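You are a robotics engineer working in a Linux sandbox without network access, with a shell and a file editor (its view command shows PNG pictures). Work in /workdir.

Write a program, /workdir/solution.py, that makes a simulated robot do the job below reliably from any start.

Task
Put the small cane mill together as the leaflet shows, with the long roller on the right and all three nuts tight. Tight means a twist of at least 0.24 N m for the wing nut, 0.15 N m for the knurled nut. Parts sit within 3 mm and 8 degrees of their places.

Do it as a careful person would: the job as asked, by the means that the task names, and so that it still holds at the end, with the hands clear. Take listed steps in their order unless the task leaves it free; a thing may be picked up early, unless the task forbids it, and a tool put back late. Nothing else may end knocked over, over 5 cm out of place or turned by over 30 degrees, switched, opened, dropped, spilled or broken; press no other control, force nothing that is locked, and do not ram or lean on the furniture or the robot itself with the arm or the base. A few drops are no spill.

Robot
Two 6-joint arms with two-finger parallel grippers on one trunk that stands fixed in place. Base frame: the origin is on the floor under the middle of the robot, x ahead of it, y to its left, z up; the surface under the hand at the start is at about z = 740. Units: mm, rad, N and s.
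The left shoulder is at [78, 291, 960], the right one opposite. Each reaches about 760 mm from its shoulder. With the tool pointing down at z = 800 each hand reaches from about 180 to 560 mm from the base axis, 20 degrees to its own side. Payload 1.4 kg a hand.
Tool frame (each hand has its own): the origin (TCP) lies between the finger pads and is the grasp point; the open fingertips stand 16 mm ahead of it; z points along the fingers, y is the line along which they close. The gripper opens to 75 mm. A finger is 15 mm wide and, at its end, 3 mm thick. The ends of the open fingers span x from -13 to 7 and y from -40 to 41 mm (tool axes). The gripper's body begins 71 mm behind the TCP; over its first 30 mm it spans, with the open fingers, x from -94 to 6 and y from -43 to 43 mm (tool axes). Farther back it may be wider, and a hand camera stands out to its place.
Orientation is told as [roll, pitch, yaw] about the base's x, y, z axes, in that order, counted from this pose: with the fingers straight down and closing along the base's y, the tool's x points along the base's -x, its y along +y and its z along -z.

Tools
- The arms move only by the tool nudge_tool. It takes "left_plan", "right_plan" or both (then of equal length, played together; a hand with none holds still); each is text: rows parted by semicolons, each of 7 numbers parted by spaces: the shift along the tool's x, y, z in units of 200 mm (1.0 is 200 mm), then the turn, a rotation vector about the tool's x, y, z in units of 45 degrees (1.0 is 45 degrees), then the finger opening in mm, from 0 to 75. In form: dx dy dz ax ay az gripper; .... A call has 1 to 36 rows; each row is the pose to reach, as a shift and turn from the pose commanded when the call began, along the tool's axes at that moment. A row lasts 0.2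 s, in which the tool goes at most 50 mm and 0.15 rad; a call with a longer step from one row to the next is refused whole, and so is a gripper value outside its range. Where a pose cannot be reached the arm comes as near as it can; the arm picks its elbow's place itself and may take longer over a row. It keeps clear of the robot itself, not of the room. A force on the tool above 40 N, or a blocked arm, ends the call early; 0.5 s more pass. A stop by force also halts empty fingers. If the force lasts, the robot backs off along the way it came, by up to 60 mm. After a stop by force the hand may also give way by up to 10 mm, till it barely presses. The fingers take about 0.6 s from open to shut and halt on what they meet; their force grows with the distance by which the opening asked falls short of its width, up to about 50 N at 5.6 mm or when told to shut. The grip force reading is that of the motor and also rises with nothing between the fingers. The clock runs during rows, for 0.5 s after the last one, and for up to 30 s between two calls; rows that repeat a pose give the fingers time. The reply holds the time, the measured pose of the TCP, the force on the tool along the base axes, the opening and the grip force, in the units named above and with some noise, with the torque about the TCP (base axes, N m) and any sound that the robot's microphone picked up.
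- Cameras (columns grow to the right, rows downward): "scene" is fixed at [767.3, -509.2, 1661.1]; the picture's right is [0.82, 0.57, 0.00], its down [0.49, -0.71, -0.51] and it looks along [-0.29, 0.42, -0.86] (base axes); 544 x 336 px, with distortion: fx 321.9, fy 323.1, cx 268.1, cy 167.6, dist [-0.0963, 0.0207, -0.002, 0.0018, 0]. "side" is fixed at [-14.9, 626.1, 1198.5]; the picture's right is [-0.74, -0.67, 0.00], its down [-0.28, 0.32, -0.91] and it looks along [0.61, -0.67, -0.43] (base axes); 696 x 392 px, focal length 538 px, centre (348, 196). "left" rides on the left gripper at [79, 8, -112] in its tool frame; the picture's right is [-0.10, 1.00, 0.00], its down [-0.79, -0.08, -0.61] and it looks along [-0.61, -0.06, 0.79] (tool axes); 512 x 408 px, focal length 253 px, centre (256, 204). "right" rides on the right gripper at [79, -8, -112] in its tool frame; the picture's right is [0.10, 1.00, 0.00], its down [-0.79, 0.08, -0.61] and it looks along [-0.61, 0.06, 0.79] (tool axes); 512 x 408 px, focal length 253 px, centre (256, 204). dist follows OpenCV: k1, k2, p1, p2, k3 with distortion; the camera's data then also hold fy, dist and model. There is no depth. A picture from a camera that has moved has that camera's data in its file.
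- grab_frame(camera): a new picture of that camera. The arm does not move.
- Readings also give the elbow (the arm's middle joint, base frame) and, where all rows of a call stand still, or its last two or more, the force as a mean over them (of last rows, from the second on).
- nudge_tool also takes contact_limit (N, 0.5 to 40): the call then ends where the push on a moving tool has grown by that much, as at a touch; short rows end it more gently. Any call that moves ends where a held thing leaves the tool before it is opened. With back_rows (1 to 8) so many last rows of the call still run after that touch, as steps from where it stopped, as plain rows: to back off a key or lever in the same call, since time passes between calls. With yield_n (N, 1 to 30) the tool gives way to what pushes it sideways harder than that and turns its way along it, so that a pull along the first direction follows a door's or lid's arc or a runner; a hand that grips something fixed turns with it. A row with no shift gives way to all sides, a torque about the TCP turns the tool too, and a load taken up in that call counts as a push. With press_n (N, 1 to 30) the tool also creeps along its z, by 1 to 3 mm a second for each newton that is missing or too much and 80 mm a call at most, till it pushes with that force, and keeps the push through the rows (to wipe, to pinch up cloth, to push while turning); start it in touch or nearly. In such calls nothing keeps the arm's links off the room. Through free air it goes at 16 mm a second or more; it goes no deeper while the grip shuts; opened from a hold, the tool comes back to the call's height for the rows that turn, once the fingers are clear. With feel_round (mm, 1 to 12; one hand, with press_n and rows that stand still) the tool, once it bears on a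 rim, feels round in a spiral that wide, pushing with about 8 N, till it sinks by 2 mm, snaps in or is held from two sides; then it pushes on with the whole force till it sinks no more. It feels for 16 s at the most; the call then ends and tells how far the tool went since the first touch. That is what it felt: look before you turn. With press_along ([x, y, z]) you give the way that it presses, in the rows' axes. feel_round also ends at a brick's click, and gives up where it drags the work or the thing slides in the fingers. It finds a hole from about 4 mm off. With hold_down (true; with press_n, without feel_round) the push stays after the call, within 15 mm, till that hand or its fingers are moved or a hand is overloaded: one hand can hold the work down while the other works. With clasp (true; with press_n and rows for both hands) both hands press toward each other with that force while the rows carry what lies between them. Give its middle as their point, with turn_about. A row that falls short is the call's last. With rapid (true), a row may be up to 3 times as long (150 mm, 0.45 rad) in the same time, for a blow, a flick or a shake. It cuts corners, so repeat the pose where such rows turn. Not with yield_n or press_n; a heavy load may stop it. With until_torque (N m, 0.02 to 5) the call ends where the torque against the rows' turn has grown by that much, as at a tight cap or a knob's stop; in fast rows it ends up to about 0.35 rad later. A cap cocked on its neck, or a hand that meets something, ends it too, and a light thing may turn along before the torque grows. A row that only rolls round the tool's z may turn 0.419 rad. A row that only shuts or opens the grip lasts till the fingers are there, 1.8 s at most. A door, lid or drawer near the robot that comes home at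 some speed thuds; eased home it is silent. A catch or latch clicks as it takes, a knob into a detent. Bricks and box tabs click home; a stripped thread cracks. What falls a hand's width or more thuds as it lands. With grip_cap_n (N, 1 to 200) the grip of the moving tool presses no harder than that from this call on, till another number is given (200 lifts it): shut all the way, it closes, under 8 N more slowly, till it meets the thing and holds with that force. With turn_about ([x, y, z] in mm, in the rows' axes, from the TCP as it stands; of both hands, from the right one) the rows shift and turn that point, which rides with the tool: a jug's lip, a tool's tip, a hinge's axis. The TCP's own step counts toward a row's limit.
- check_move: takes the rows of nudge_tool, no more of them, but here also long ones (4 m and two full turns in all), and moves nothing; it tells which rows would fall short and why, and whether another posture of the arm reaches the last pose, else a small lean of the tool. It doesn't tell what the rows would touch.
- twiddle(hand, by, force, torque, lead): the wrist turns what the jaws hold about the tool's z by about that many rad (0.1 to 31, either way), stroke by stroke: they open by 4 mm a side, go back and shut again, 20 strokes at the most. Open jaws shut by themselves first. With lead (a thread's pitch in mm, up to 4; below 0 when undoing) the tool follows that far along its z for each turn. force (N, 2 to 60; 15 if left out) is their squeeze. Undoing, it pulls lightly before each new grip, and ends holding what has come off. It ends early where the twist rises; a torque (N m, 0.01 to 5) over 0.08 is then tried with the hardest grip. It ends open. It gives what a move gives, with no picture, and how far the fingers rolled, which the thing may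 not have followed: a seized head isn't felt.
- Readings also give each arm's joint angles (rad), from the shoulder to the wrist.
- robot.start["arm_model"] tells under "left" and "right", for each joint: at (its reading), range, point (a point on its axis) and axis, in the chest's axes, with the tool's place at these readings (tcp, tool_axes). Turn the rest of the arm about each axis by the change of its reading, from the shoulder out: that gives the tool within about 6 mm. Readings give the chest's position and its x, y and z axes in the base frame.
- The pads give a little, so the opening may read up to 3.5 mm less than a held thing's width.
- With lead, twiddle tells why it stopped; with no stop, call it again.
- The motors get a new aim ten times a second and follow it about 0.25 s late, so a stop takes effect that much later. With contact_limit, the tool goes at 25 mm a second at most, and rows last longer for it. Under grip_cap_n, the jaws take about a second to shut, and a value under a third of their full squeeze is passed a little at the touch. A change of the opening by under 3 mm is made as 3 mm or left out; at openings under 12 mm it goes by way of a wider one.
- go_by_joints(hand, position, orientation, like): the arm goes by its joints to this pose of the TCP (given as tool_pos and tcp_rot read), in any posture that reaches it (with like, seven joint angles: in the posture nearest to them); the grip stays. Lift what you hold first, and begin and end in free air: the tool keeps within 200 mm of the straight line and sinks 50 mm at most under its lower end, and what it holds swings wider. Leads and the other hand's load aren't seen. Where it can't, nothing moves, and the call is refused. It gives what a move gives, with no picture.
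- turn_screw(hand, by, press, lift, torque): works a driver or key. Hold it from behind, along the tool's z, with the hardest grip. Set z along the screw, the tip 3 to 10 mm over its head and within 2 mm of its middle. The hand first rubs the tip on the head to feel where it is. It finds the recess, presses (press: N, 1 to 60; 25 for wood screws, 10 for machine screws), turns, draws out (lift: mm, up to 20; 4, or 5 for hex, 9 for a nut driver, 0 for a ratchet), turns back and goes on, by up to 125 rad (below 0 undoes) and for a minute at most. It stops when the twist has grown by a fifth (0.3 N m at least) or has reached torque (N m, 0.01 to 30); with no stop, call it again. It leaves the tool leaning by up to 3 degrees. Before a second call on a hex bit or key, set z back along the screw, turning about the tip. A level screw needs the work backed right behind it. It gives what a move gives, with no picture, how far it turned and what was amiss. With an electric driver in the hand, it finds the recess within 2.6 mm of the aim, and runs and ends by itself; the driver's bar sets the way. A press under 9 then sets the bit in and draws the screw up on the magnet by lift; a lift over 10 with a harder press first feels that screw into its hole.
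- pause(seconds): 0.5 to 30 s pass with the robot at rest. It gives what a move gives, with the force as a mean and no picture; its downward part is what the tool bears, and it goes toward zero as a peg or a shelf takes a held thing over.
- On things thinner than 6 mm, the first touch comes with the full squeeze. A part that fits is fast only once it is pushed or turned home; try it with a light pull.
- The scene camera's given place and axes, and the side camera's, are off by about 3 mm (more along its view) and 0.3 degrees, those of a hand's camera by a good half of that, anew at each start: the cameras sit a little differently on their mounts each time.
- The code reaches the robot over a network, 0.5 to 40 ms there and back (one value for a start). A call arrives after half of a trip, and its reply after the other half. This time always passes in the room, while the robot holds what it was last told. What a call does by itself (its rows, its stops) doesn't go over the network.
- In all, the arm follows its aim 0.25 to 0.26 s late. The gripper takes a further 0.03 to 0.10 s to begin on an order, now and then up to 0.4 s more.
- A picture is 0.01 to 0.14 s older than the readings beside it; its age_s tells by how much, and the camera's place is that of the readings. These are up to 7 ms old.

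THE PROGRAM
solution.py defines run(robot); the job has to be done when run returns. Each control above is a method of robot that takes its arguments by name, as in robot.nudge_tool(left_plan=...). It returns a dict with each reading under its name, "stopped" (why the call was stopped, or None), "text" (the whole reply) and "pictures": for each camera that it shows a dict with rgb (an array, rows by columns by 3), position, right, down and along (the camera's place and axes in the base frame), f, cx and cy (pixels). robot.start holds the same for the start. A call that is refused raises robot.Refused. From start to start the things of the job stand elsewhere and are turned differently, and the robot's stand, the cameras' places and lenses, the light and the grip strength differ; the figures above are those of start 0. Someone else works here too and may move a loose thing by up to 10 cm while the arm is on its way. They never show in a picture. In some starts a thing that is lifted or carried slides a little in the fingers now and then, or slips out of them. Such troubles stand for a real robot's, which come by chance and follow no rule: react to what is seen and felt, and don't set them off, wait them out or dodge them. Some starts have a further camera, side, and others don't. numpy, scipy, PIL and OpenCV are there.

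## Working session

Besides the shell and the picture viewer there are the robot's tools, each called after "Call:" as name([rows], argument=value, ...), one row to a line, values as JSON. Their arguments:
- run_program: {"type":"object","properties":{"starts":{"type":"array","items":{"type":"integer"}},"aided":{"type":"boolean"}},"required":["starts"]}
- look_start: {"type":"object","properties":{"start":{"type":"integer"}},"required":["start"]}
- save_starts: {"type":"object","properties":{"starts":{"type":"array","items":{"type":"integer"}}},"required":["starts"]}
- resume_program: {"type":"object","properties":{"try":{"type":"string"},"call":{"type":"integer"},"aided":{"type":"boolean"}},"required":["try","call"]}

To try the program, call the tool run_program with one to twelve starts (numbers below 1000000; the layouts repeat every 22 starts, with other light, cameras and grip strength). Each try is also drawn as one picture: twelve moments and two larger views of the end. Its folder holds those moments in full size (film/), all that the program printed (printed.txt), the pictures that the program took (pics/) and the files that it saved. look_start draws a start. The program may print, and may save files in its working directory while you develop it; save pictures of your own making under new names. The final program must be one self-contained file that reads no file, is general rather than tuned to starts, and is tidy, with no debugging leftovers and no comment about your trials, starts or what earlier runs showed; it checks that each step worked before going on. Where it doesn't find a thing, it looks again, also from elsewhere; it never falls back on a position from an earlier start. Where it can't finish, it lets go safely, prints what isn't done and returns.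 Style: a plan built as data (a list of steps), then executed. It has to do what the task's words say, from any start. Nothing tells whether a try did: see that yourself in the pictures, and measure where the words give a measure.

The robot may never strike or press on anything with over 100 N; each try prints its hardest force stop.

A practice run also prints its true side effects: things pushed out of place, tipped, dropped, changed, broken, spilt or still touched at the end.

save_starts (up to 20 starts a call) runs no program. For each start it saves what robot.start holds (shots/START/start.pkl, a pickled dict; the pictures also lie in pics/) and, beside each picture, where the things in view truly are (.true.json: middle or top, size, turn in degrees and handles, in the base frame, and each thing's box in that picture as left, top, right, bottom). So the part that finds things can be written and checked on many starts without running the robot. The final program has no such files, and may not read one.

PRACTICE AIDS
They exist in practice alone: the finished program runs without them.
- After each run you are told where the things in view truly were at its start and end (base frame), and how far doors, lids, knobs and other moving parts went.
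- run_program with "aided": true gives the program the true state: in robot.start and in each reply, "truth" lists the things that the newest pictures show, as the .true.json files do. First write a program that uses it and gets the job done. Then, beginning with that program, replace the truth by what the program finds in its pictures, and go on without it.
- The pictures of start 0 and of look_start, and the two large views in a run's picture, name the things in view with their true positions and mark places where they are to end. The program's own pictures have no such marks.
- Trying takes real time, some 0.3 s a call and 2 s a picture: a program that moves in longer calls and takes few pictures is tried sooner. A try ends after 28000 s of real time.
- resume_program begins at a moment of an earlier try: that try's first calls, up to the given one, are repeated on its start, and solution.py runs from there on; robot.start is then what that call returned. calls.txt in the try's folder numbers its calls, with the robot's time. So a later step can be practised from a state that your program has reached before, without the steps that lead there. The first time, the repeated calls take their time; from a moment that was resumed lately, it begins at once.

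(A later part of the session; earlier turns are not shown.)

View /workdir/v/a.png

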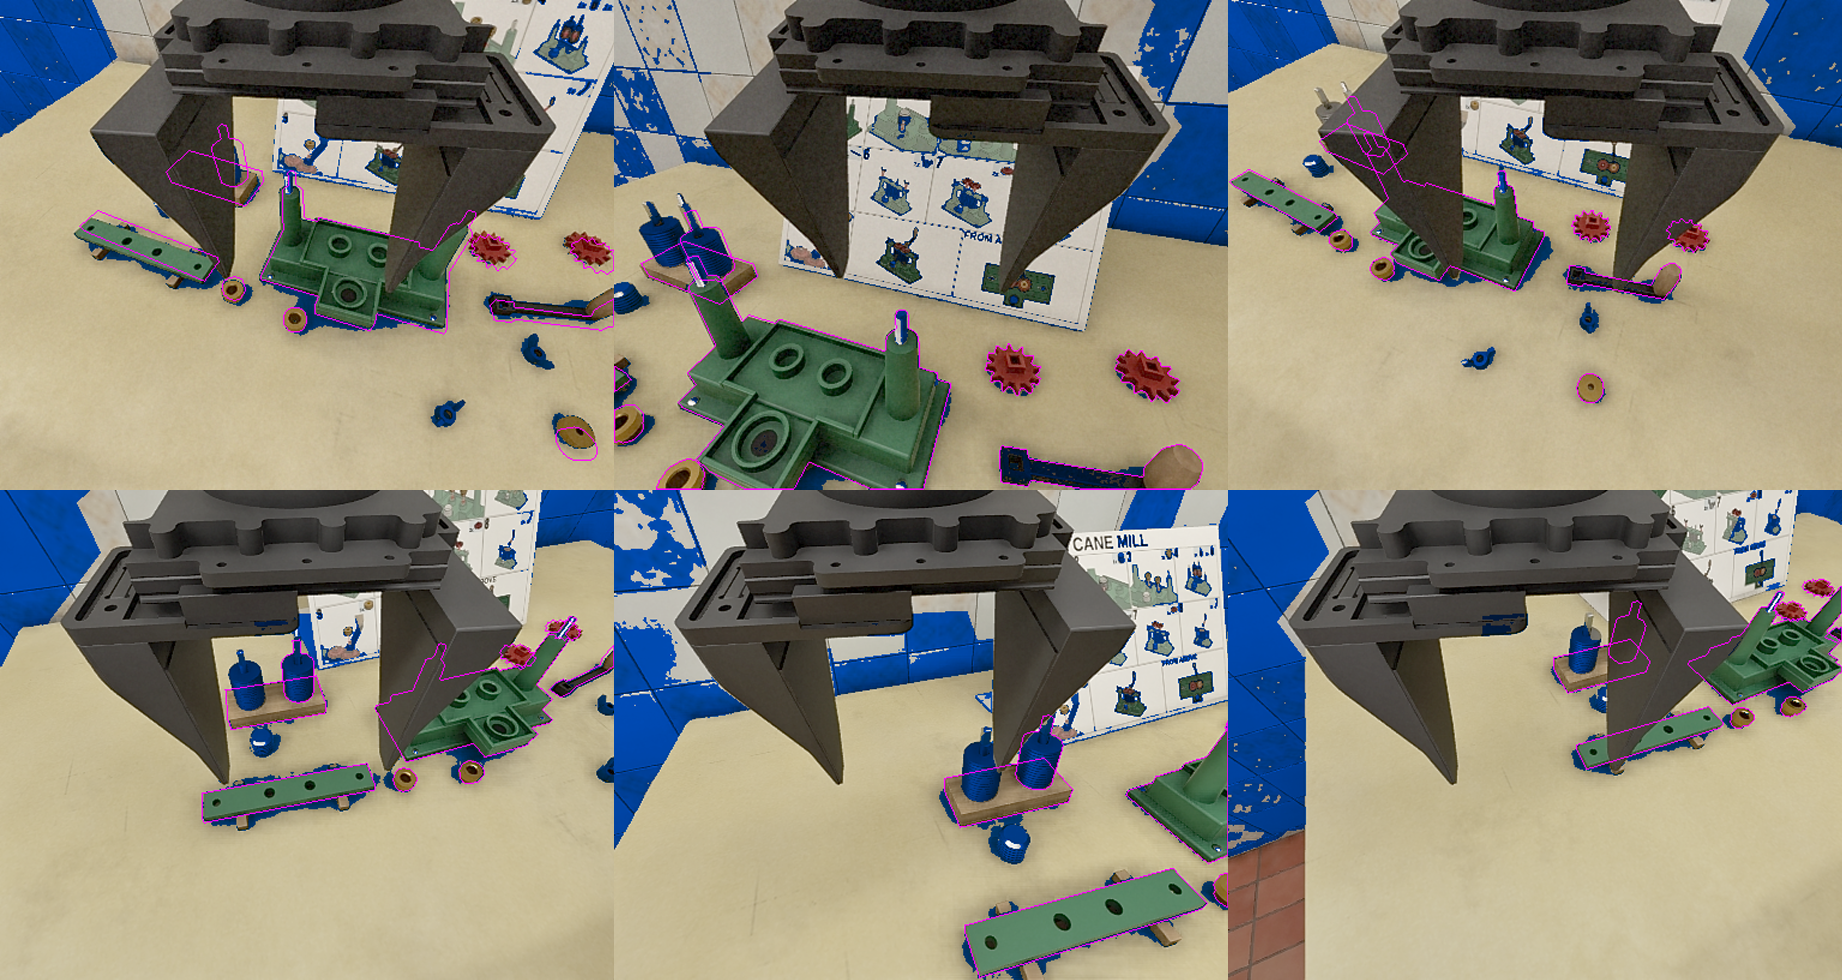

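```bash
cd /workdir; ls; wc -l src/*.py; cat src/00_head.py src/10_geometry.py src/20_shapes.py
```

```text
Cs.pkl
__pycache__
build.py
cal.pkl
cal1.py
cal2.py
col1.py
data.py
det1.py
det2.py
dev.py
err1.py
err2.py
err3.py
fing.py
fing2.py
grip1.py
init_base.py
kin.py
kin0.py
mill.py
mills.pkl
mills.py
models.py
old
pics
rob.py
runs
shots
show.py
showcal.py
solution.py
src
start0
v
vis.py
   26 src/00_head.py
  128 src/10_geometry.py
  267 src/20_shapes.py
  180 src/30_sight.py
   97 src/40_belief.py
  148 src/50_arm.py
  154 src/60_world.py
 1000 total
"""Assemble the small cane mill with two soft arms and their hand cameras.

The arms' readings are several millimetres and degrees off, so everything is placed by sight:
edge models of the mill, its parts and the fingers are fitted to the hand cameras' pictures, and
one Kalman filter holds where the things and the hands are.  The job itself is the list PLAN at
the end of this file.  Units are mm, rad, N and s; torques are in N m.
"""
import itertools
from collections import namedtuple

import cv2
import numpy as np
from scipy.spatial import ConvexHull, cKDTree
from scipy.spatial.transform import Rotation

TABLE = 740.0
UP = np.array([0.0, 0.0, 1.0])
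FINGERS_DOWN = np.diag([-1.0, 1.0, -1.0])
QUARTER = np.pi / 2
DEG = np.pi / 180


class Trouble(Exception):
    """A step did not work out."""


# ---------------------------------------------------------------------------------- geometry

def rot(vector):
    return cv2.Rodrigues(np.array(vector, float))[0]


def rotvec(R):
    return Rotation.from_matrix(R[:3, :3]).as_rotvec()


def rot_z(angle):
    return rot([0, 0, angle])


def pose(position=(0, 0, 0), R=np.eye(3)):
    T = np.eye(4)
    T[:3, :3], T[:3, 3] = R, position
    return T


def flat_pose(x=0.0, y=0.0, z=0.0, yaw=0.0):
    return pose((x, y, z), rot_z(yaw))


def inverse(T):
    return pose(-T[:3, :3].T @ T[:3, 3], T[:3, :3].T)


def apply(T, points):
    return np.asarray(points) @ T[:3, :3].T + T[:3, 3]


def shifted(T, shift):
    return pose(T[:3, 3] + shift, T[:3, :3])


def between(A, B, share):
    """The pose that lies this share of the way from A to B."""
    turn = rotvec(B[:3, :3] @ A[:3, :3].T)
    return pose(A[:3, 3] + share * (B[:3, 3] - A[:3, 3]), rot(share * turn) @ A[:3, :3])


def unit(v):
    return v / np.maximum(np.linalg.norm(v, axis=-1, keepdims=True), 1e-9)


def wrap(angle, period=2 * np.pi):
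    return (angle + period / 2) % period - period / 2


def yaw_of(T):
    return np.arctan2(T[1, 0] - T[0, 1], T[0, 0] + T[1, 1])


def lean_of(T):
    return np.arccos(np.clip(T[2, 2], -1, 1))


def twists(axes, points):
    """Columns (velocity at the origin, spin) of turns about these axes through these points."""
    return np.vstack([np.cross(points, axes).T, np.transpose(axes)])


def adjoint(T):
    """Maps a small shift and turn in T's own axes to a twist in the base frame."""
    return np.hstack([np.vstack([T[:3, :3], np.zeros((3, 3))]), twists(T[:3, :3].T, T[:3, 3])])


def tool_axes(heading, tilt):
    """The tool pointing down, then tilted so that the fingers lead towards this heading."""
    return rot_z(heading) @ rot([0, -tilt, 0]) @ FINGERS_DOWN


class Linkage:
    """Kinematics of one arm, in closed form."""

    LOW = np.array([-2.583, -1.535, 0.035, -1.535, 0.035, -2.059])
    HIGH = np.array([3.019, 2.059, 3.054, 1.535, 3.106, 2.059])
    UPPER, FORE, WRIST, TOOL = 264.0, np.array([245.0, 0, 60]), 74.0, np.array([-44, 0, -166.3])

    def __init__(self, side):
        self.sign = 1.0 if side == 'right' else -1.0
        self.foot = np.array([60.0, -300 * self.sign, 960])

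    def chain(self, q):
        """The tool's pose, and a point on each joint's axis and that axis."""
        s = self.sign
        turret = rot_z(s * q[0])
        upper, fore, wrist = (turret @ rot([0, a, 0]) for a in np.cumsum(q[1:4] - [0, QUARTER, QUARTER]))
        shoulder = self.foot + 20 * turret[:, 0]
        elbow = shoulder + self.UPPER * upper[:, 2]
        pitch = elbow + fore @ self.FORE
        centre = pitch - self.WRIST * wrist[:, 2]
        hand = wrist @ rot([s * (QUARTER - q[4]), 0, 0]) @ rot_z(-s * q[5])
        points = np.array([self.foot, shoulder, elbow, pitch, centre, centre])
        axes = np.array([s * UP, *[turret[:, 1]] * 3, -s * wrist[:, 0], -s * hand[:, 2]])
        return pose(centre + hand @ self.TOOL, hand @ FINGERS_DOWN), points, axes

    def forward(self, q):
        return self.chain(q)[0]

    def jacobian(self, q, point):
        """How this point, carried by the tool, shifts and how the tool turns with each joint."""
        _, points, axes = self.chain(q)
        return np.vstack([np.cross(axes, point - points).T, axes.T])

    def solve(self, T):
        """Joint angles for a tool pose; the elbow comes out straight where it is out of reach."""
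        s = self.sign
        hand = T[:3, :3] @ FINGERS_DOWN
        centre = T[:3, 3] - hand @ self.TOOL - self.foot
        bearing = np.arctan2(centre[1], centre[0])
        M = rot_z(-bearing) @ hand
        pitch = np.arctan2(M[0, 2], M[2, 2])
        out = np.hypot(*centre[:2]) - 20 + self.WRIST * np.sin(pitch)
        up = centre[2] + self.WRIST * np.cos(pitch)
        a, b = self.UPPER, np.linalg.norm(self.FORE)
        bend = np.arccos(np.clip((out ** 2 + up ** 2 - a * a - b * b) / (2 * a * b), -1, 1))
        shoulder = np.arctan2(out, up) - np.arctan2(b * np.sin(bend), a + b * np.cos(bend))
        elbow = bend + np.arctan2(self.FORE[2], self.FORE[0])
        return np.array([s * bearing, shoulder, elbow, pitch - shoulder - elbow + np.pi,
                         QUARTER + s * np.arcsin(np.clip(M[1, 2], -1, 1)), -s * np.arctan2(M[1, 0], M[1, 1])])

    def room(self, q):
        """How far the joints are from their ends and from a stretched elbow."""
        return min((q - self.LOW).min(), (self.HIGH - q).min(), q[2] - 0.5)


# ------------------------------------------------------------------------------------ shapes

class Shape:
    """A rigid body as a union of convex solids, with the edges that show on it."""

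    def __init__(self, spacing=1.0):
        self.spacing = spacing
        self.solids, self.colours, self.creases, self.flanks = [], [], [], []
        self.colour = None

    def paint(self, colour):
        self.colour = colour
        return self

    def solid(self, points):
        self.solids.append(np.asarray(points, float))
        self.colours.append(self.colour)
        return self

    def steps(self, length):
        count = max(1, round(length / self.spacing))
        return (np.arange(count) + 0.5) / count

    def crease(self, points, tangents, face_a, face_b):
        self.creases.append(np.stack(np.broadcast_arrays(points, tangents, face_a, face_b), 1))

    def line(self, a, b, face_a, face_b):
        a, b = np.array(a, float), np.array(b, float)
        self.crease(a + self.steps(np.linalg.norm(b - a))[:, None] * (b - a), unit(b - a), face_a, face_b)

    def circle(self, radius, centre, slope, facing):
        angle = 2 * np.pi * self.steps(2 * np.pi * radius)
        out = np.c_[np.cos(angle), np.sin(angle), 0 * angle]
        side = facing * UP if slope is None else unit(out + slope * UP)
        self.crease(centre + radius * out, np.cross(UP, out), side, facing * UP)

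    def prism(self, outline, z0, z1, frame=np.eye(4)):
        """The outline is convex and runs anticlockwise."""
        low, high = (apply(frame, [(x, y, z) for x, y in outline]) for z in (z0, z1))
        top = frame[:3, 2]
        side = unit(np.cross(low - np.roll(low, 1, 0), top))
        for i in range(len(outline)):
            self.line(high[i - 1], high[i], side[i], top)
            self.line(low[i - 1], low[i], side[i], -top)
            self.line(low[i - 1], high[i - 1], side[i - 1], side[i])
        return self.solid(np.r_[low, high])

    def box(self, xs, ys, z0, z1):
        (x0, x1), (y0, y1) = sorted(xs), sorted(ys)
        return self.prism([(x0, y0), (x1, y0), (x1, y1), (x0, y1)], z0, z1)

    def lathe(self, profile, at=(0, 0)):
        """A convex turned body; the profile lists (height, radius) from the bottom up."""
        ring = [(np.cos(a), np.sin(a)) for a in np.arange(20) * np.pi / 10]
        slopes = []
        for (z0, r0), (z1, r1) in zip(profile, profile[1:]):
            t = self.steps(z1 - z0)
            slopes.append((r0 - r1) / (z1 - z0))
            self.flanks.append(np.stack(np.broadcast_arrays(*at, z0 + t * (z1 - z0), r0 + t * (r1 - r0), slopes[-1]), 1))
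        for end, facing in ((0, -1), (-1, 1)):
            self.circle(profile[end][1], np.r_[at, profile[end][0]], slopes[end], facing)
        return self.solid([(at[0] + r * c, at[1] + r * s, z) for z, r in profile for c, s in ring])

    def rod(self, radius, z0, z1, at=(0, 0)):
        return self.lathe([(z0, radius), (z1, radius)], at)

    def hole(self, radius, z, at=(0, 0)):
        self.circle(radius, np.r_[at, z], None, 1)
        return self

    def square_hole(self, half, z):
        corners = [(half, half, z), (-half, half, z), (-half, -half, z), (half, -half, z)]
        for i in range(4):
            self.line(corners[i - 1], corners[i], UP, UP)
        return self

    def finish(self):
        """Works out the solids' planes and skin, and drops the edges that are buried or flush."""
        hulls = [ConvexHull(points) for points in self.solids]
        planes = [np.unique(hull.equations.round(4), axis=0) for hull in hulls]
        self.planes = np.vstack(planes).astype(np.float32)
        self.first = np.cumsum([0] + [len(p) for p in planes[:-1]])
        corners = np.vstack(self.solids)
        self.centre = (corners.min(0) + corners.max(0)) / 2
        self.radius = np.linalg.norm(corners - self.centre, axis=1).max()
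        self.girth = np.linalg.norm(corners[:, :2], axis=1).max()
        skin = np.vstack([cover(hull.points[face]) for hull in hulls for face in hull.simplices])
        self.skin = thinned(skin, 2 + self.spacing)
        self.skin = self.skin[self.depth(self.skin) > -0.5]
        self.flanks = np.vstack([np.zeros((0, 5)), *self.flanks])
        self.creases = np.vstack([np.zeros((0, 4, 3)), *self.creases])
        points, tangents, face_a, face_b = self.creases.transpose(1, 0, 2)
        across = unit(np.cross(tangents, face_a))
        filled = sum(self.depth(points + 0.6 * (np.cos(a) * face_a + np.sin(a) * across)) < 0
                     for a in (np.arange(12) + 0.5) * np.pi / 6)
        drawn = (face_a * face_b).sum(1) > 0.999
        self.creases = self.creases[drawn | ((filled != 6) & (filled < 11))]
        return self

    def probes(self):
        """Points spread through the body, by colour."""
        probes = {}
        for solid, colour in zip(self.solids, self.colours):
            hull = ConvexHull(solid.mean(0) + 0.75 * (solid - solid.mean(0)))
            probes.setdefault(colour, []).extend(np.vstack([cover(hull.points[face]) for face in hull.simplices]))
        return {colour: thinned(np.array(points), 2 + np.sqrt(len(self.skin)) / 4) for colour, points in probes.items()}

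    def depth(self, points):
        """About the distance of each point from the body; negative inside it."""
        return np.maximum.reduceat(points @ self.planes[:, :3].T + self.planes[:, 3], self.first, axis=1).min(1)

    def hides(self, points, eye, grow=-0.25):
        """Which of the points this body, grown by so much, hides from the eye."""
        hidden = np.zeros(len(points), bool)
        rays, centre = unit(points - eye), self.centre - eye
        near = np.flatnonzero(centre @ centre - (rays @ centre) ** 2 < (self.radius + 2 * abs(grow)) ** 2)
        if len(near):
            start = (self.planes[:, :3] @ eye + self.planes[:, 3] - grow).astype(np.float32)
            rate = (points[near] - eye).astype(np.float32) @ self.planes[:, :3].T
            cross = -start / np.where(rate == 0, 1e-9, rate)
            enter = np.maximum.reduceat(np.where(rate < 0, cross, 0), self.first, axis=1)
            leave = np.minimum.reduceat(np.where(rate >= 0, cross, 1), self.first, axis=1)
            hidden[near] = (enter < leave).any(1)
        return hidden

    def edges(self, eye):
        """Points and tangents of the creases and outlines that face the eye."""
        points, tangents, face_a, face_b = self.creases.transpose(1, 0, 2)
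        sight = unit(eye - points)
        facing = np.maximum((sight * face_a).sum(1), (sight * face_b).sum(1)) > 0.04
        found = [(points[facing], tangents[facing])]
        x, y, z, radius, slope = self.flanks.T
        grazing = (radius - slope * (eye[2] - z)) / np.hypot(eye[0] - x, eye[1] - y)
        shows = abs(grazing) < 0.95
        for side in (1, -1):
            angle = np.arctan2(eye[1] - y, eye[0] - x) + side * np.arccos(np.clip(grazing, -1, 1))
            out = np.c_[np.cos(angle), np.sin(angle), 0 * angle]
            found.append(((np.c_[x, y, z] + radius[:, None] * out)[shows], unit(UP - slope[:, None] * out)[shows]))
        return tuple(np.vstack(each) for each in zip(*found))


def cover(triangle, spacing=2.5):
    """Points all over a triangle."""
    a, b, c = min((np.roll(triangle, k, 0) for k in range(3)), key=lambda t: np.linalg.norm(t[1] - t[2]))
    along = np.linspace(0, 1, int(np.linalg.norm(b - a) / spacing) + 2)[:, None, None]
    across = np.linspace(0, 1, int(np.linalg.norm(c - b) / spacing) + 2)[:, None]
    return (a + along * (b - a + across * (c - b))).reshape(-1, 3)


def thinned(points, spacing):
    return points[np.unique(np.round(points / spacing) @ [1, 1e3, 1e6], return_index=True)[1]]


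def both(half):
    return -half, half


def mill_shape():
    """The bolted base: x points away from its spout and the origin lies on the table."""
    s = Shape(2.5).paint('green')
    s.box(both(49.1), both(114.4), 0, 8.1).box(both(35.3), both(103.1), 8.1, 39.5)
    s.box((32.4, 35.9), both(63.8), 39.5, 47).box((-83.3, -35.3), both(31.3), 24.8, 39.6)
    s.box((-83.8, -80.2), both(31.8), 39.6, 47.2).rod(18.5, 39.6, 48.2, (-59.1, 0)).hole(15.05, 48.2, (-59.1, 0))
    for k in both(1):
        s.box(both(35.9), (60.3 * k, 63.8 * k), 39.5, 47).box((-35.9, -32.4), (28.2 * k, 63.8 * k), 39.5, 47)
        s.box((-83.8, -35.9), (28.2 * k, 31.8 * k), 39.6, 47.2)
        s.rod(13.9, 39.5, 51.3, (0, 24 * k)).hole(9.35, 51.3, (0, 24 * k))
        s.lathe([(39.5, 14), (118.2, 10.8)], (0, 85.1 * k))
    for k in both(1):
        s.paint('steel').rod(3.9, 118.2, 142.7, (0, 85.1 * k))
    return s


def roller_shape(square_top):
    s = Shape(1.5).paint('steel').rod(5.5, 0, 15).rod(21.8, 15, 69).rod(5.5, 69, 83.4)
    return s.box(both(4.1), both(4.1), 83.4, square_top)


def plate_shape():
    s = Shape(1.5).paint('green').box(both(100), both(16), 0, 10)
    for k in both(1):
        s.hole(6.3, 10, (24 * k, 0)).hole(4.45, 10, (85.1 * k, 0))
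    return s


def gear_shape():
    s = Shape().paint('red').rod(19.65, 0, 8.2).box(both(8.5), both(8.5), 8.2, 18.1).square_hole(4.8, 18.1)
    for k in range(12):
        s.prism([(18.65, -3.2), (27.1, -0.8), (27.1, 0.8), (18.65, 3.2)], 0, 8.2, flat_pose(yaw=k * np.pi / 6))
    return s


def crank_shape():
    s = Shape(1.5).paint('black').box(both(10), both(10), 0, 13.2).square_hole(5.4, 13.2)
    s.box((10, 111.2), both(5.5), 0, 9.3)
    return s.paint('wood').lathe([(9.3, 6.6), (22, 11.2), (47, 11.2), (59, 8)], (102.1, 0))


def wing_nut_shape():
    s = Shape().paint('steel').lathe([(0, 9.0), (10.6, 7.6)]).hole(4, 10.6)
    for yaw in (0, np.pi):
        s.prism([(7, 0.9), (14.1, 8), (18.15, 13.8), (18, 20.5), (11.9, 20.6), (7, 10.6)], -1.8, 1.8,
                pose(R=rot_z(yaw) @ rot([QUARTER, 0, 0])))
    return s


def rest_shape():
    s = Shape(2).paint('wood')
    for k in both(1):
        s.box((54.4 * k, 65.9 * k), both(29.6), 0, 12)
    return s


# Sections through a finger of the shut gripper, from the tip back: z, near x, far x, inner y, outer y.
FINGER = [(15.8, 5.7, -2.8, 0.05, 2.45), (3.8, 5.9, -14.7, 0.05, 4.6), (-12.7, 6.1, -29.3, 0.85, 7.5),
          (-36.3, 6.4, -51.3, 2.5, 17.1), (-50, 6.6, -91, 3.4, 22.7), (-66, 6.6, -91, 3.4, 25)]


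def finger_shape(side):
    """The finger on this side of the tool's y; its edges are the outline that the hand camera sees."""
    s = Shape(1.5)
    rings = np.array([[(far, side * inner, z), (near, side * outer, z), (near, side * inner, z), (far, side * outer, z)]
                      for z, near, far, inner, outer in FINGER])
    for a, b in zip(rings, rings[1:]):
        s.solid(np.r_[a, b])
    for a, b in zip(rings, rings[1:4]):
        for corner in (0, 1):
            s.line(a[corner], b[corner], (1, 0, 0), (1, 0, 0))
    return s.solid(list(itertools.product((-92, 7), (-22 * side, 25 * side), (-72, -62))))


def palm_shape():
    """The gripper's body and the wrist motor behind it."""
    s = Shape(4)
    for xs, ys, zs in (((-94, 7), 43, (-95, -71)), ((-74, -12), 30, (-140, -95)), ((-135, -14), 31, (-200, -136))):
        s.solid(list(itertools.product(xs, both(ys), zs)))
    return s


def camera_shape():
    """The hand camera and its stalk, in the tool's axes."""
    s = Shape(3).solid(list(itertools.product((74, 108), both(22), (-144, -110))))
    return s.solid(list(itertools.product((-14, 74), both(14), (-136, -120))))


SHAPES = {
    'mill': mill_shape(),
    'strainer': Shape().paint('steel').rod(14.3, 0, 26.9).lathe([(26.9, 14.3), (30, 11.4)]),
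    'bush': Shape().paint('brass').rod(8.45, 0, 10.7).rod(12.9, 10.7, 20).hole(7.3, 20),
    'short roller': roller_shape(102),
    'long roller': roller_shape(113.8).rod(2.75, 113.8, 127),
    'plate': plate_shape(),
    'wing nut': wing_nut_shape(),
    'gear': gear_shape(),
    'crank': crank_shape(),
    'knurled nut': Shape().paint('brass').rod(12.7, 0.7, 14).hole(3, 14),
    'block': Shape(3).paint('wood').box(both(70), both(30), 0, 22),
    'rest': rest_shape(),
    'finger -': finger_shape(-1),
    'finger +': finger_shape(1),
    'palm': palm_shape(),
    'camera': camera_shape(),
}
for shape in SHAPES.values():
    shape.finish()
```

```bash
cd /workdir; cat src/30_sight.py src/40_belief.py
```

```text
# ------------------------------------------------------------------------------------- sight

def bench(spacing):
    """A grid of points on the part of the table that the arms can reach."""
    points = np.stack(np.meshgrid(np.arange(260, 760, spacing), np.arange(-620, 620, spacing), TABLE), -1).reshape(-1, 3)
    return points[np.hypot(points[:, 0] - 60, abs(points[:, 1]) - 300) < 740]


class Picture:
    """One picture of a hand camera, with the measurements that model fitting needs."""

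    BINS = 8

    def __init__(self, data, camera):
        self.camera, self.rgb = camera, data['rgb']
        self.focal, self.middle = data['f'], np.array([data['cx'], data['cy']]) - 0.5
        self.size = np.array(self.rgb.shape[1::-1])
        self.tones = cv2.GaussianBlur((255 * (self.rgb / 255) ** 0.6).astype(np.float32), (0, 0), 0.6)
        gx, gy = (cv2.Sobel(self.tones, -1, *order, scale=1 / 8) for order in ((1, 0), (0, 1)))
        xx, xy, yy = ((a * b).sum(2) for a, b in ((gx, gx), (gx, gy), (gy, gy)))
        power = xx + yy + 1e-3
        self.faint = max(4.0, 2.5 * float(np.sqrt(np.median(power))))
        self.slopes = [((xx * c * c + 2 * xy * c * s + yy * s * s) / power) ** 4 * power / (power + self.faint ** 2)
                       for a in np.arange(self.BINS) * np.pi / self.BINS for c, s in [(float(np.cos(a)), float(np.sin(a)))]]
        self.spreads = {}
        self.fix()

    def fix(self):
        """Takes over where the camera is now believed to be."""
        self.pose = self.camera.pose
        self.eye = self.pose[:3, 3]

    def project(self, points):
        seen = (points - self.eye) @ self.pose[:3, :3]
        return self.focal * seen[..., :2] / np.maximum(seen[..., 2:], 1) + self.middle, seen

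    def holds(self, pixels, seen, border=3):
        return (seen[..., 2] > 20) & (pixels > border).all(-1) & (pixels < self.size - 1 - border).all(-1)

    def flow(self, points):
        """The points' pixels, and how these move as the points do."""
        pixels, seen = self.project(points)
        across, along = self.pose[:3, :2].T, self.pose[:3, 2]
        return pixels, (self.focal * across - (pixels - self.middle)[:, :, None] * along) / seen[:, 2, None, None]

    def outline(self, shape, T):
        """The pixels that a shape covers."""
        mask = np.zeros(self.rgb.shape[:2], np.uint8)
        for solid in shape.solids:
            pixels, seen = self.project(apply(T, solid))
            if seen[:, 2].min() > 5:
                cv2.fillConvexPoly(mask, cv2.convexHull((pixels * 16).astype(np.int32)), 1, shift=4)
        return mask

    def colours(self, hidden):
        """Maps of how much each pixel speaks for each colour, judged against the table's own."""
        logs = np.log(cv2.GaussianBlur(self.rgb.astype(np.float32), (0, 0), 0.7) + 6)
        tints = logs[..., [0, 2, 1]] - logs[..., 1:2] * np.float32([1, 1, 0])
        spots, seen = self.project(bench(20))
        column, row = spots[self.holds(spots, seen)].astype(int).T
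        red, blue, light = np.moveaxis(tints - np.median(tints[row, column][~hidden[row, column]], 0), 2, 0)
        grey = (red > -0.2) & (red < 0.08 - 0.2 * blue) & (blue > -0.3)
        brass = (blue < -0.25) & (red > 0.05) & (red < 0.1 - 0.33 * blue)
        classes = {'green': red < -0.25, 'red': (red > 0.45) & (blue > -0.4), 'brass': brass,
                   'wood': (red > 0.08) & (red < 0.4) & ~brass, 'black': (abs(red) < 0.2) & (light < -1.05),
                   'steel': grey & (light > -1.7) & (light < np.where(blue > 0.12, 0.05, -0.4))}
        bare = (np.hypot(red, blue) < 0.1) & (light > -0.4)
        return {name: np.where(match, 1, np.where(bare | (light > -1.2), -1, -0.2)).astype(np.float32) * ~hidden
                for name, match in classes.items()}

    def sample(self, chart, spots, offsets):
        """The chart's values at each spot plus each offset; zero outside the picture."""
        lens = np.array([[self.focal, 0, self.middle[0]], [0, self.focal, self.middle[1]], [0, 0, 1]]) @ self.pose[:3, :3].T
        x, y, z = np.float32(lens @ (spots - self.eye).T)[:, None] + np.float32(lens @ offsets.T)[:, :, None]
        z = np.maximum(z, 1)
        return cv2.remap(chart, x / z, y / z, cv2.INTER_NEAREST)

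    def agreement(self, pixels, normals, slack):
        """How much each pixel looks like an edge with its normal, give or take so many pixels."""
        if slack not in self.spreads:
            disc = cv2.getStructuringElement(cv2.MORPH_ELLIPSE, (2 * slack - 1,) * 2)
            self.spreads[slack] = np.stack([cv2.GaussianBlur(cv2.dilate(s, disc), (0, 0), 0.5 * slack) for s in self.slopes])
        bins = np.round(np.arctan2(normals[:, 1], normals[:, 0]) * self.BINS / np.pi).astype(int) % self.BINS
        spots = np.clip(pixels + 0.5, 0, self.size - 1).astype(np.int32)
        return self.spreads[slack][bins, spots[..., 1], spots[..., 0]]

    def nearest_edges(self, pixels, normals, reach):
        """The offset along each normal to the likeliest edge, and how clear that edge is."""
        offsets = np.arange(-reach - 1, reach + 1.01, 0.5)
        line = 0
        for step in (-1, 0, 1):
            spots = (pixels + step * normals[:, ::-1] * [1, -1])[:, None] + offsets[:, None] * normals[:, None]
            line = line + cv2.remap(self.tones, spots.astype(np.float32), None, cv2.INTER_CUBIC,
                                    borderMode=cv2.BORDER_REPLICATE) / 3
        slope, offsets = np.linalg.norm(line[:, 2:] - line[:, :-2], axis=2), offsets[2:-2]
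        trio = slope[:, :-2], slope[:, 1:-1], slope[:, 2:]
        score = ((trio[1] > trio[0]) & (trio[1] >= trio[2])) * np.sqrt(trio[1]) * np.exp(-(offsets / reach) ** 2)
        rows, best = np.arange(len(pixels)), score.argmax(1)
        a, b, c = (part[rows, best] for part in trio)
        peak = score[rows, best] > 0
        return (offsets[best] + peak * 0.25 * (c - a) / np.maximum(2 * b - a - c, 1e-6),
                peak * b ** 4 / (b ** 4 + self.faint ** 4))


Fit = namedtuple('Fit', 'pose spread share count')


class Fitter:
    """Fits the edges of one shape to one picture; screens are the (shape, pose) that may hide it."""

    MOST = 260

    def __init__(self, picture, shape, screens):
        self.picture, self.shape, self.screens = picture, shape, screens
        self.random = np.random.default_rng(0)

    def visible(self, T):
        """The edge points in plain view at this pose, about evenly spread over the picture."""
        picture, eye = self.picture, apply(inverse(T), self.picture.eye)
        points, tangents = self.shape.edges(eye)
        pixels, seen = picture.project(apply(T, points))
        stride = self.shape.spacing * picture.focal / np.maximum(seen[:, 2], 1)
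        stride *= np.linalg.norm(np.cross(tangents, unit(points - eye)), axis=1)
        weight = np.cumsum(np.minimum(stride / 1.5, 1) * picture.holds(pixels, seen))
        keep = np.flatnonzero(np.diff(np.floor(weight * min(1, 3 * self.MOST / (weight[-1] + 1))), prepend=0))
        keep = keep[~self.shape.hides(points[keep], eye)]
        for shape, S in self.screens:
            back = inverse(S)
            keep = keep[~shape.hides(apply(back @ T, points[keep]), apply(back, picture.eye), 0.8)]
        keep = keep[np.linspace(0, len(keep) - 1, min(len(keep), self.MOST)).astype(int)]
        return points[keep], tangents[keep]

    def linearise(self, T, points, tangents):
        """Pixels, edge normals, and how the pixels move with a small change of the pose."""
        pixels, flow = self.picture.flow(apply(T, points))
        flow = flow @ T[:3, :3]
        normals = unit(np.einsum('nij,nj->ni', flow, tangents))[:, ::-1] * [1, -1]
        return pixels, normals, np.concatenate([flow, np.cross(points[:, None], flow)], 2)

    def fit(self, guess, spread, widest=np.inf):
        """The likeliest pose near the guess, whose error has this covariance; None if too little shows.

        The search keeps within about the widest number of pixels.
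        """
        root, z = np.linalg.cholesky(spread), np.zeros(6)

        def at(z):
            change = root @ z
            return guess @ pose(change[:3], rot(change[3:]))

        edges = self.visible(guess)
        for slack, sweep in ((4, widest), (2, 5), (1, 2)):
            if len(edges[0]) < 25:
                return None
            pixels, normals, motion = self.linearise(at(z), *(part[::2] for part in edges))
            motion = motion @ root
            power, ways = np.linalg.eigh(np.einsum('nij,nik->jk', motion, motion) / len(motion))
            if power[-1] > (0.5 * slack) ** 2:
                draws = self.random.normal(size=(int(min(4000, 300 + 400 * power[-1] / slack ** 2)), 6))
                draws[0] = 0
                draws = draws / np.sqrt(1 / 1.4 ** 2 + np.maximum(power, 0) / sweep ** 2) @ ways.T
                moved = pixels + (draws @ motion.reshape(-1, 6).T).reshape(len(draws), -1, 2)
                score = self.picture.agreement(moved, normals, slack).mean(1) - 0.003 * ((z + draws) ** 2).sum(1)
                z = z + draws[score.argmax()]
                edges = self.visible(at(z))
        if len(edges[0]) < 25:
            return None
        for reach in (3, 2, 2):
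            pixels, normals, motion = self.linearise(at(z), *edges)
            offsets, clear = self.picture.nearest_edges(pixels, normals, reach)
            rows, step = np.einsum('ni,nij->nj', normals, motion) @ root, np.zeros(6)
            for scale in (reach / 2, reach / 3, reach / 4, reach / 4):
                weights = clear / (1 + ((offsets - rows @ step) / scale) ** 2) * 4 / (1 + len(rows) / 80)
                information = np.eye(6) + rows.T @ (rows * weights[:, None])
                step = np.linalg.solve(information, rows.T @ (weights * offsets) - z)
            z = z + step
        share = (clear * np.exp(-((offsets - rows @ step) / 0.8) ** 2)).mean() - 0.002 * z @ z
        return Fit(at(z), root @ np.linalg.solve(information, root.T), share, len(rows))


# ------------------------------------------------------------------------------------ belief

class Belief:
    """A Kalman filter over the errors of all frames."""

    SIZE = 200

    def __init__(self):
        self.spread = np.zeros((self.SIZE, self.SIZE))
        self.frames, self.used = [], 0

    def enrol(self, frame, sigmas):
        slot = slice(self.used, self.used + len(sigmas))
        self.used = slot.stop
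        self.frames.append(frame)
        self.forget(slot, sigmas)
        return slot

    def forget(self, slot, sigmas):
        self.spread[slot], self.spread[:, slot] = 0, 0
        self.loosen(slot, sigmas)

    def loosen(self, slot, sigmas):
        self.spread[slot, slot] += np.diag(np.square(sigmas))

    def transform(self, slot, rows):
        """The errors in this slot become these combinations of all errors."""
        self.spread[slot] = rows @ self.spread
        self.spread[:, slot] = self.spread @ rows.T

    def relation(self, frame, other):
        """How the errors move one frame against another (or the room), in the first one's axes."""
        return adjoint(inverse(frame.pose)) @ (frame.jacobian() - (other.jacobian() if other else 0))

    def observe(self, frame, other, relative, before, after):
        """Takes in a frame's pose against another, whose covariance a measurement shrank from before to after."""
        gain = np.linalg.solve(before, self.relation(frame, other) @ self.spread).T
        self.spread -= gain @ (before - after) @ gain.T
        self.spread = (self.spread + self.spread.T) / 2
        start = inverse(other.pose) @ frame.pose
        miss = difference(start, relative)
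        goal = self.relation(frame, other) @ gain @ miss
        for _ in range(3):
            change = gain @ miss
            for each in self.frames:
                each.correct(change[each.slot])
            miss = goal - difference(start, inverse(other.pose) @ frame.pose)


def difference(A, B):
    """The shift and turn from pose A to pose B, in A's axes."""
    D = inverse(A) @ B
    return np.r_[D[:3, 3], rotvec(D)]


class Frame:
    """An uncertain pose that rides on a parent frame, or stands in the room."""

    def __init__(self, belief, parent, local, sigmas):
        self.belief, self.parent, self.local = belief, parent, local
        self.slot = belief.enrol(self, sigmas)

    @property
    def pose(self):
        return self.parent.pose @ self.local if self.parent else self.local

    @property
    def position(self):
        return self.pose[:3, 3]

    def jacobian(self):
        J = self.parent.jacobian() if self.parent else np.zeros((6, Belief.SIZE))
        J[:, self.slot] += adjoint(self.pose)
        return J

    def correct(self, change):
        self.local = self.local @ pose(change[:3], rot(change[3:]))

    def put(self, parent, local, sigmas):
        self.parent, self.local = parent, local
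        self.belief.forget(self.slot, sigmas)

    def hand_to(self, parent, sigmas):
        """From now on it rides on another parent; the change jolts it by so much."""
        self.belief.transform(self.slot, self.belief.relation(self, parent))
        self.parent, self.local = parent, inverse(parent.pose) @ self.pose if parent else self.pose
        self.belief.loosen(self.slot, sigmas)


class Thing(Frame):
    """A body with a shape."""

    def __init__(self, belief, kind, parent=None, local=np.eye(4), sigmas=(0,) * 6):
        super().__init__(belief, parent, local, sigmas)
        self.kind, self.shape = kind, SHAPES[kind]
```

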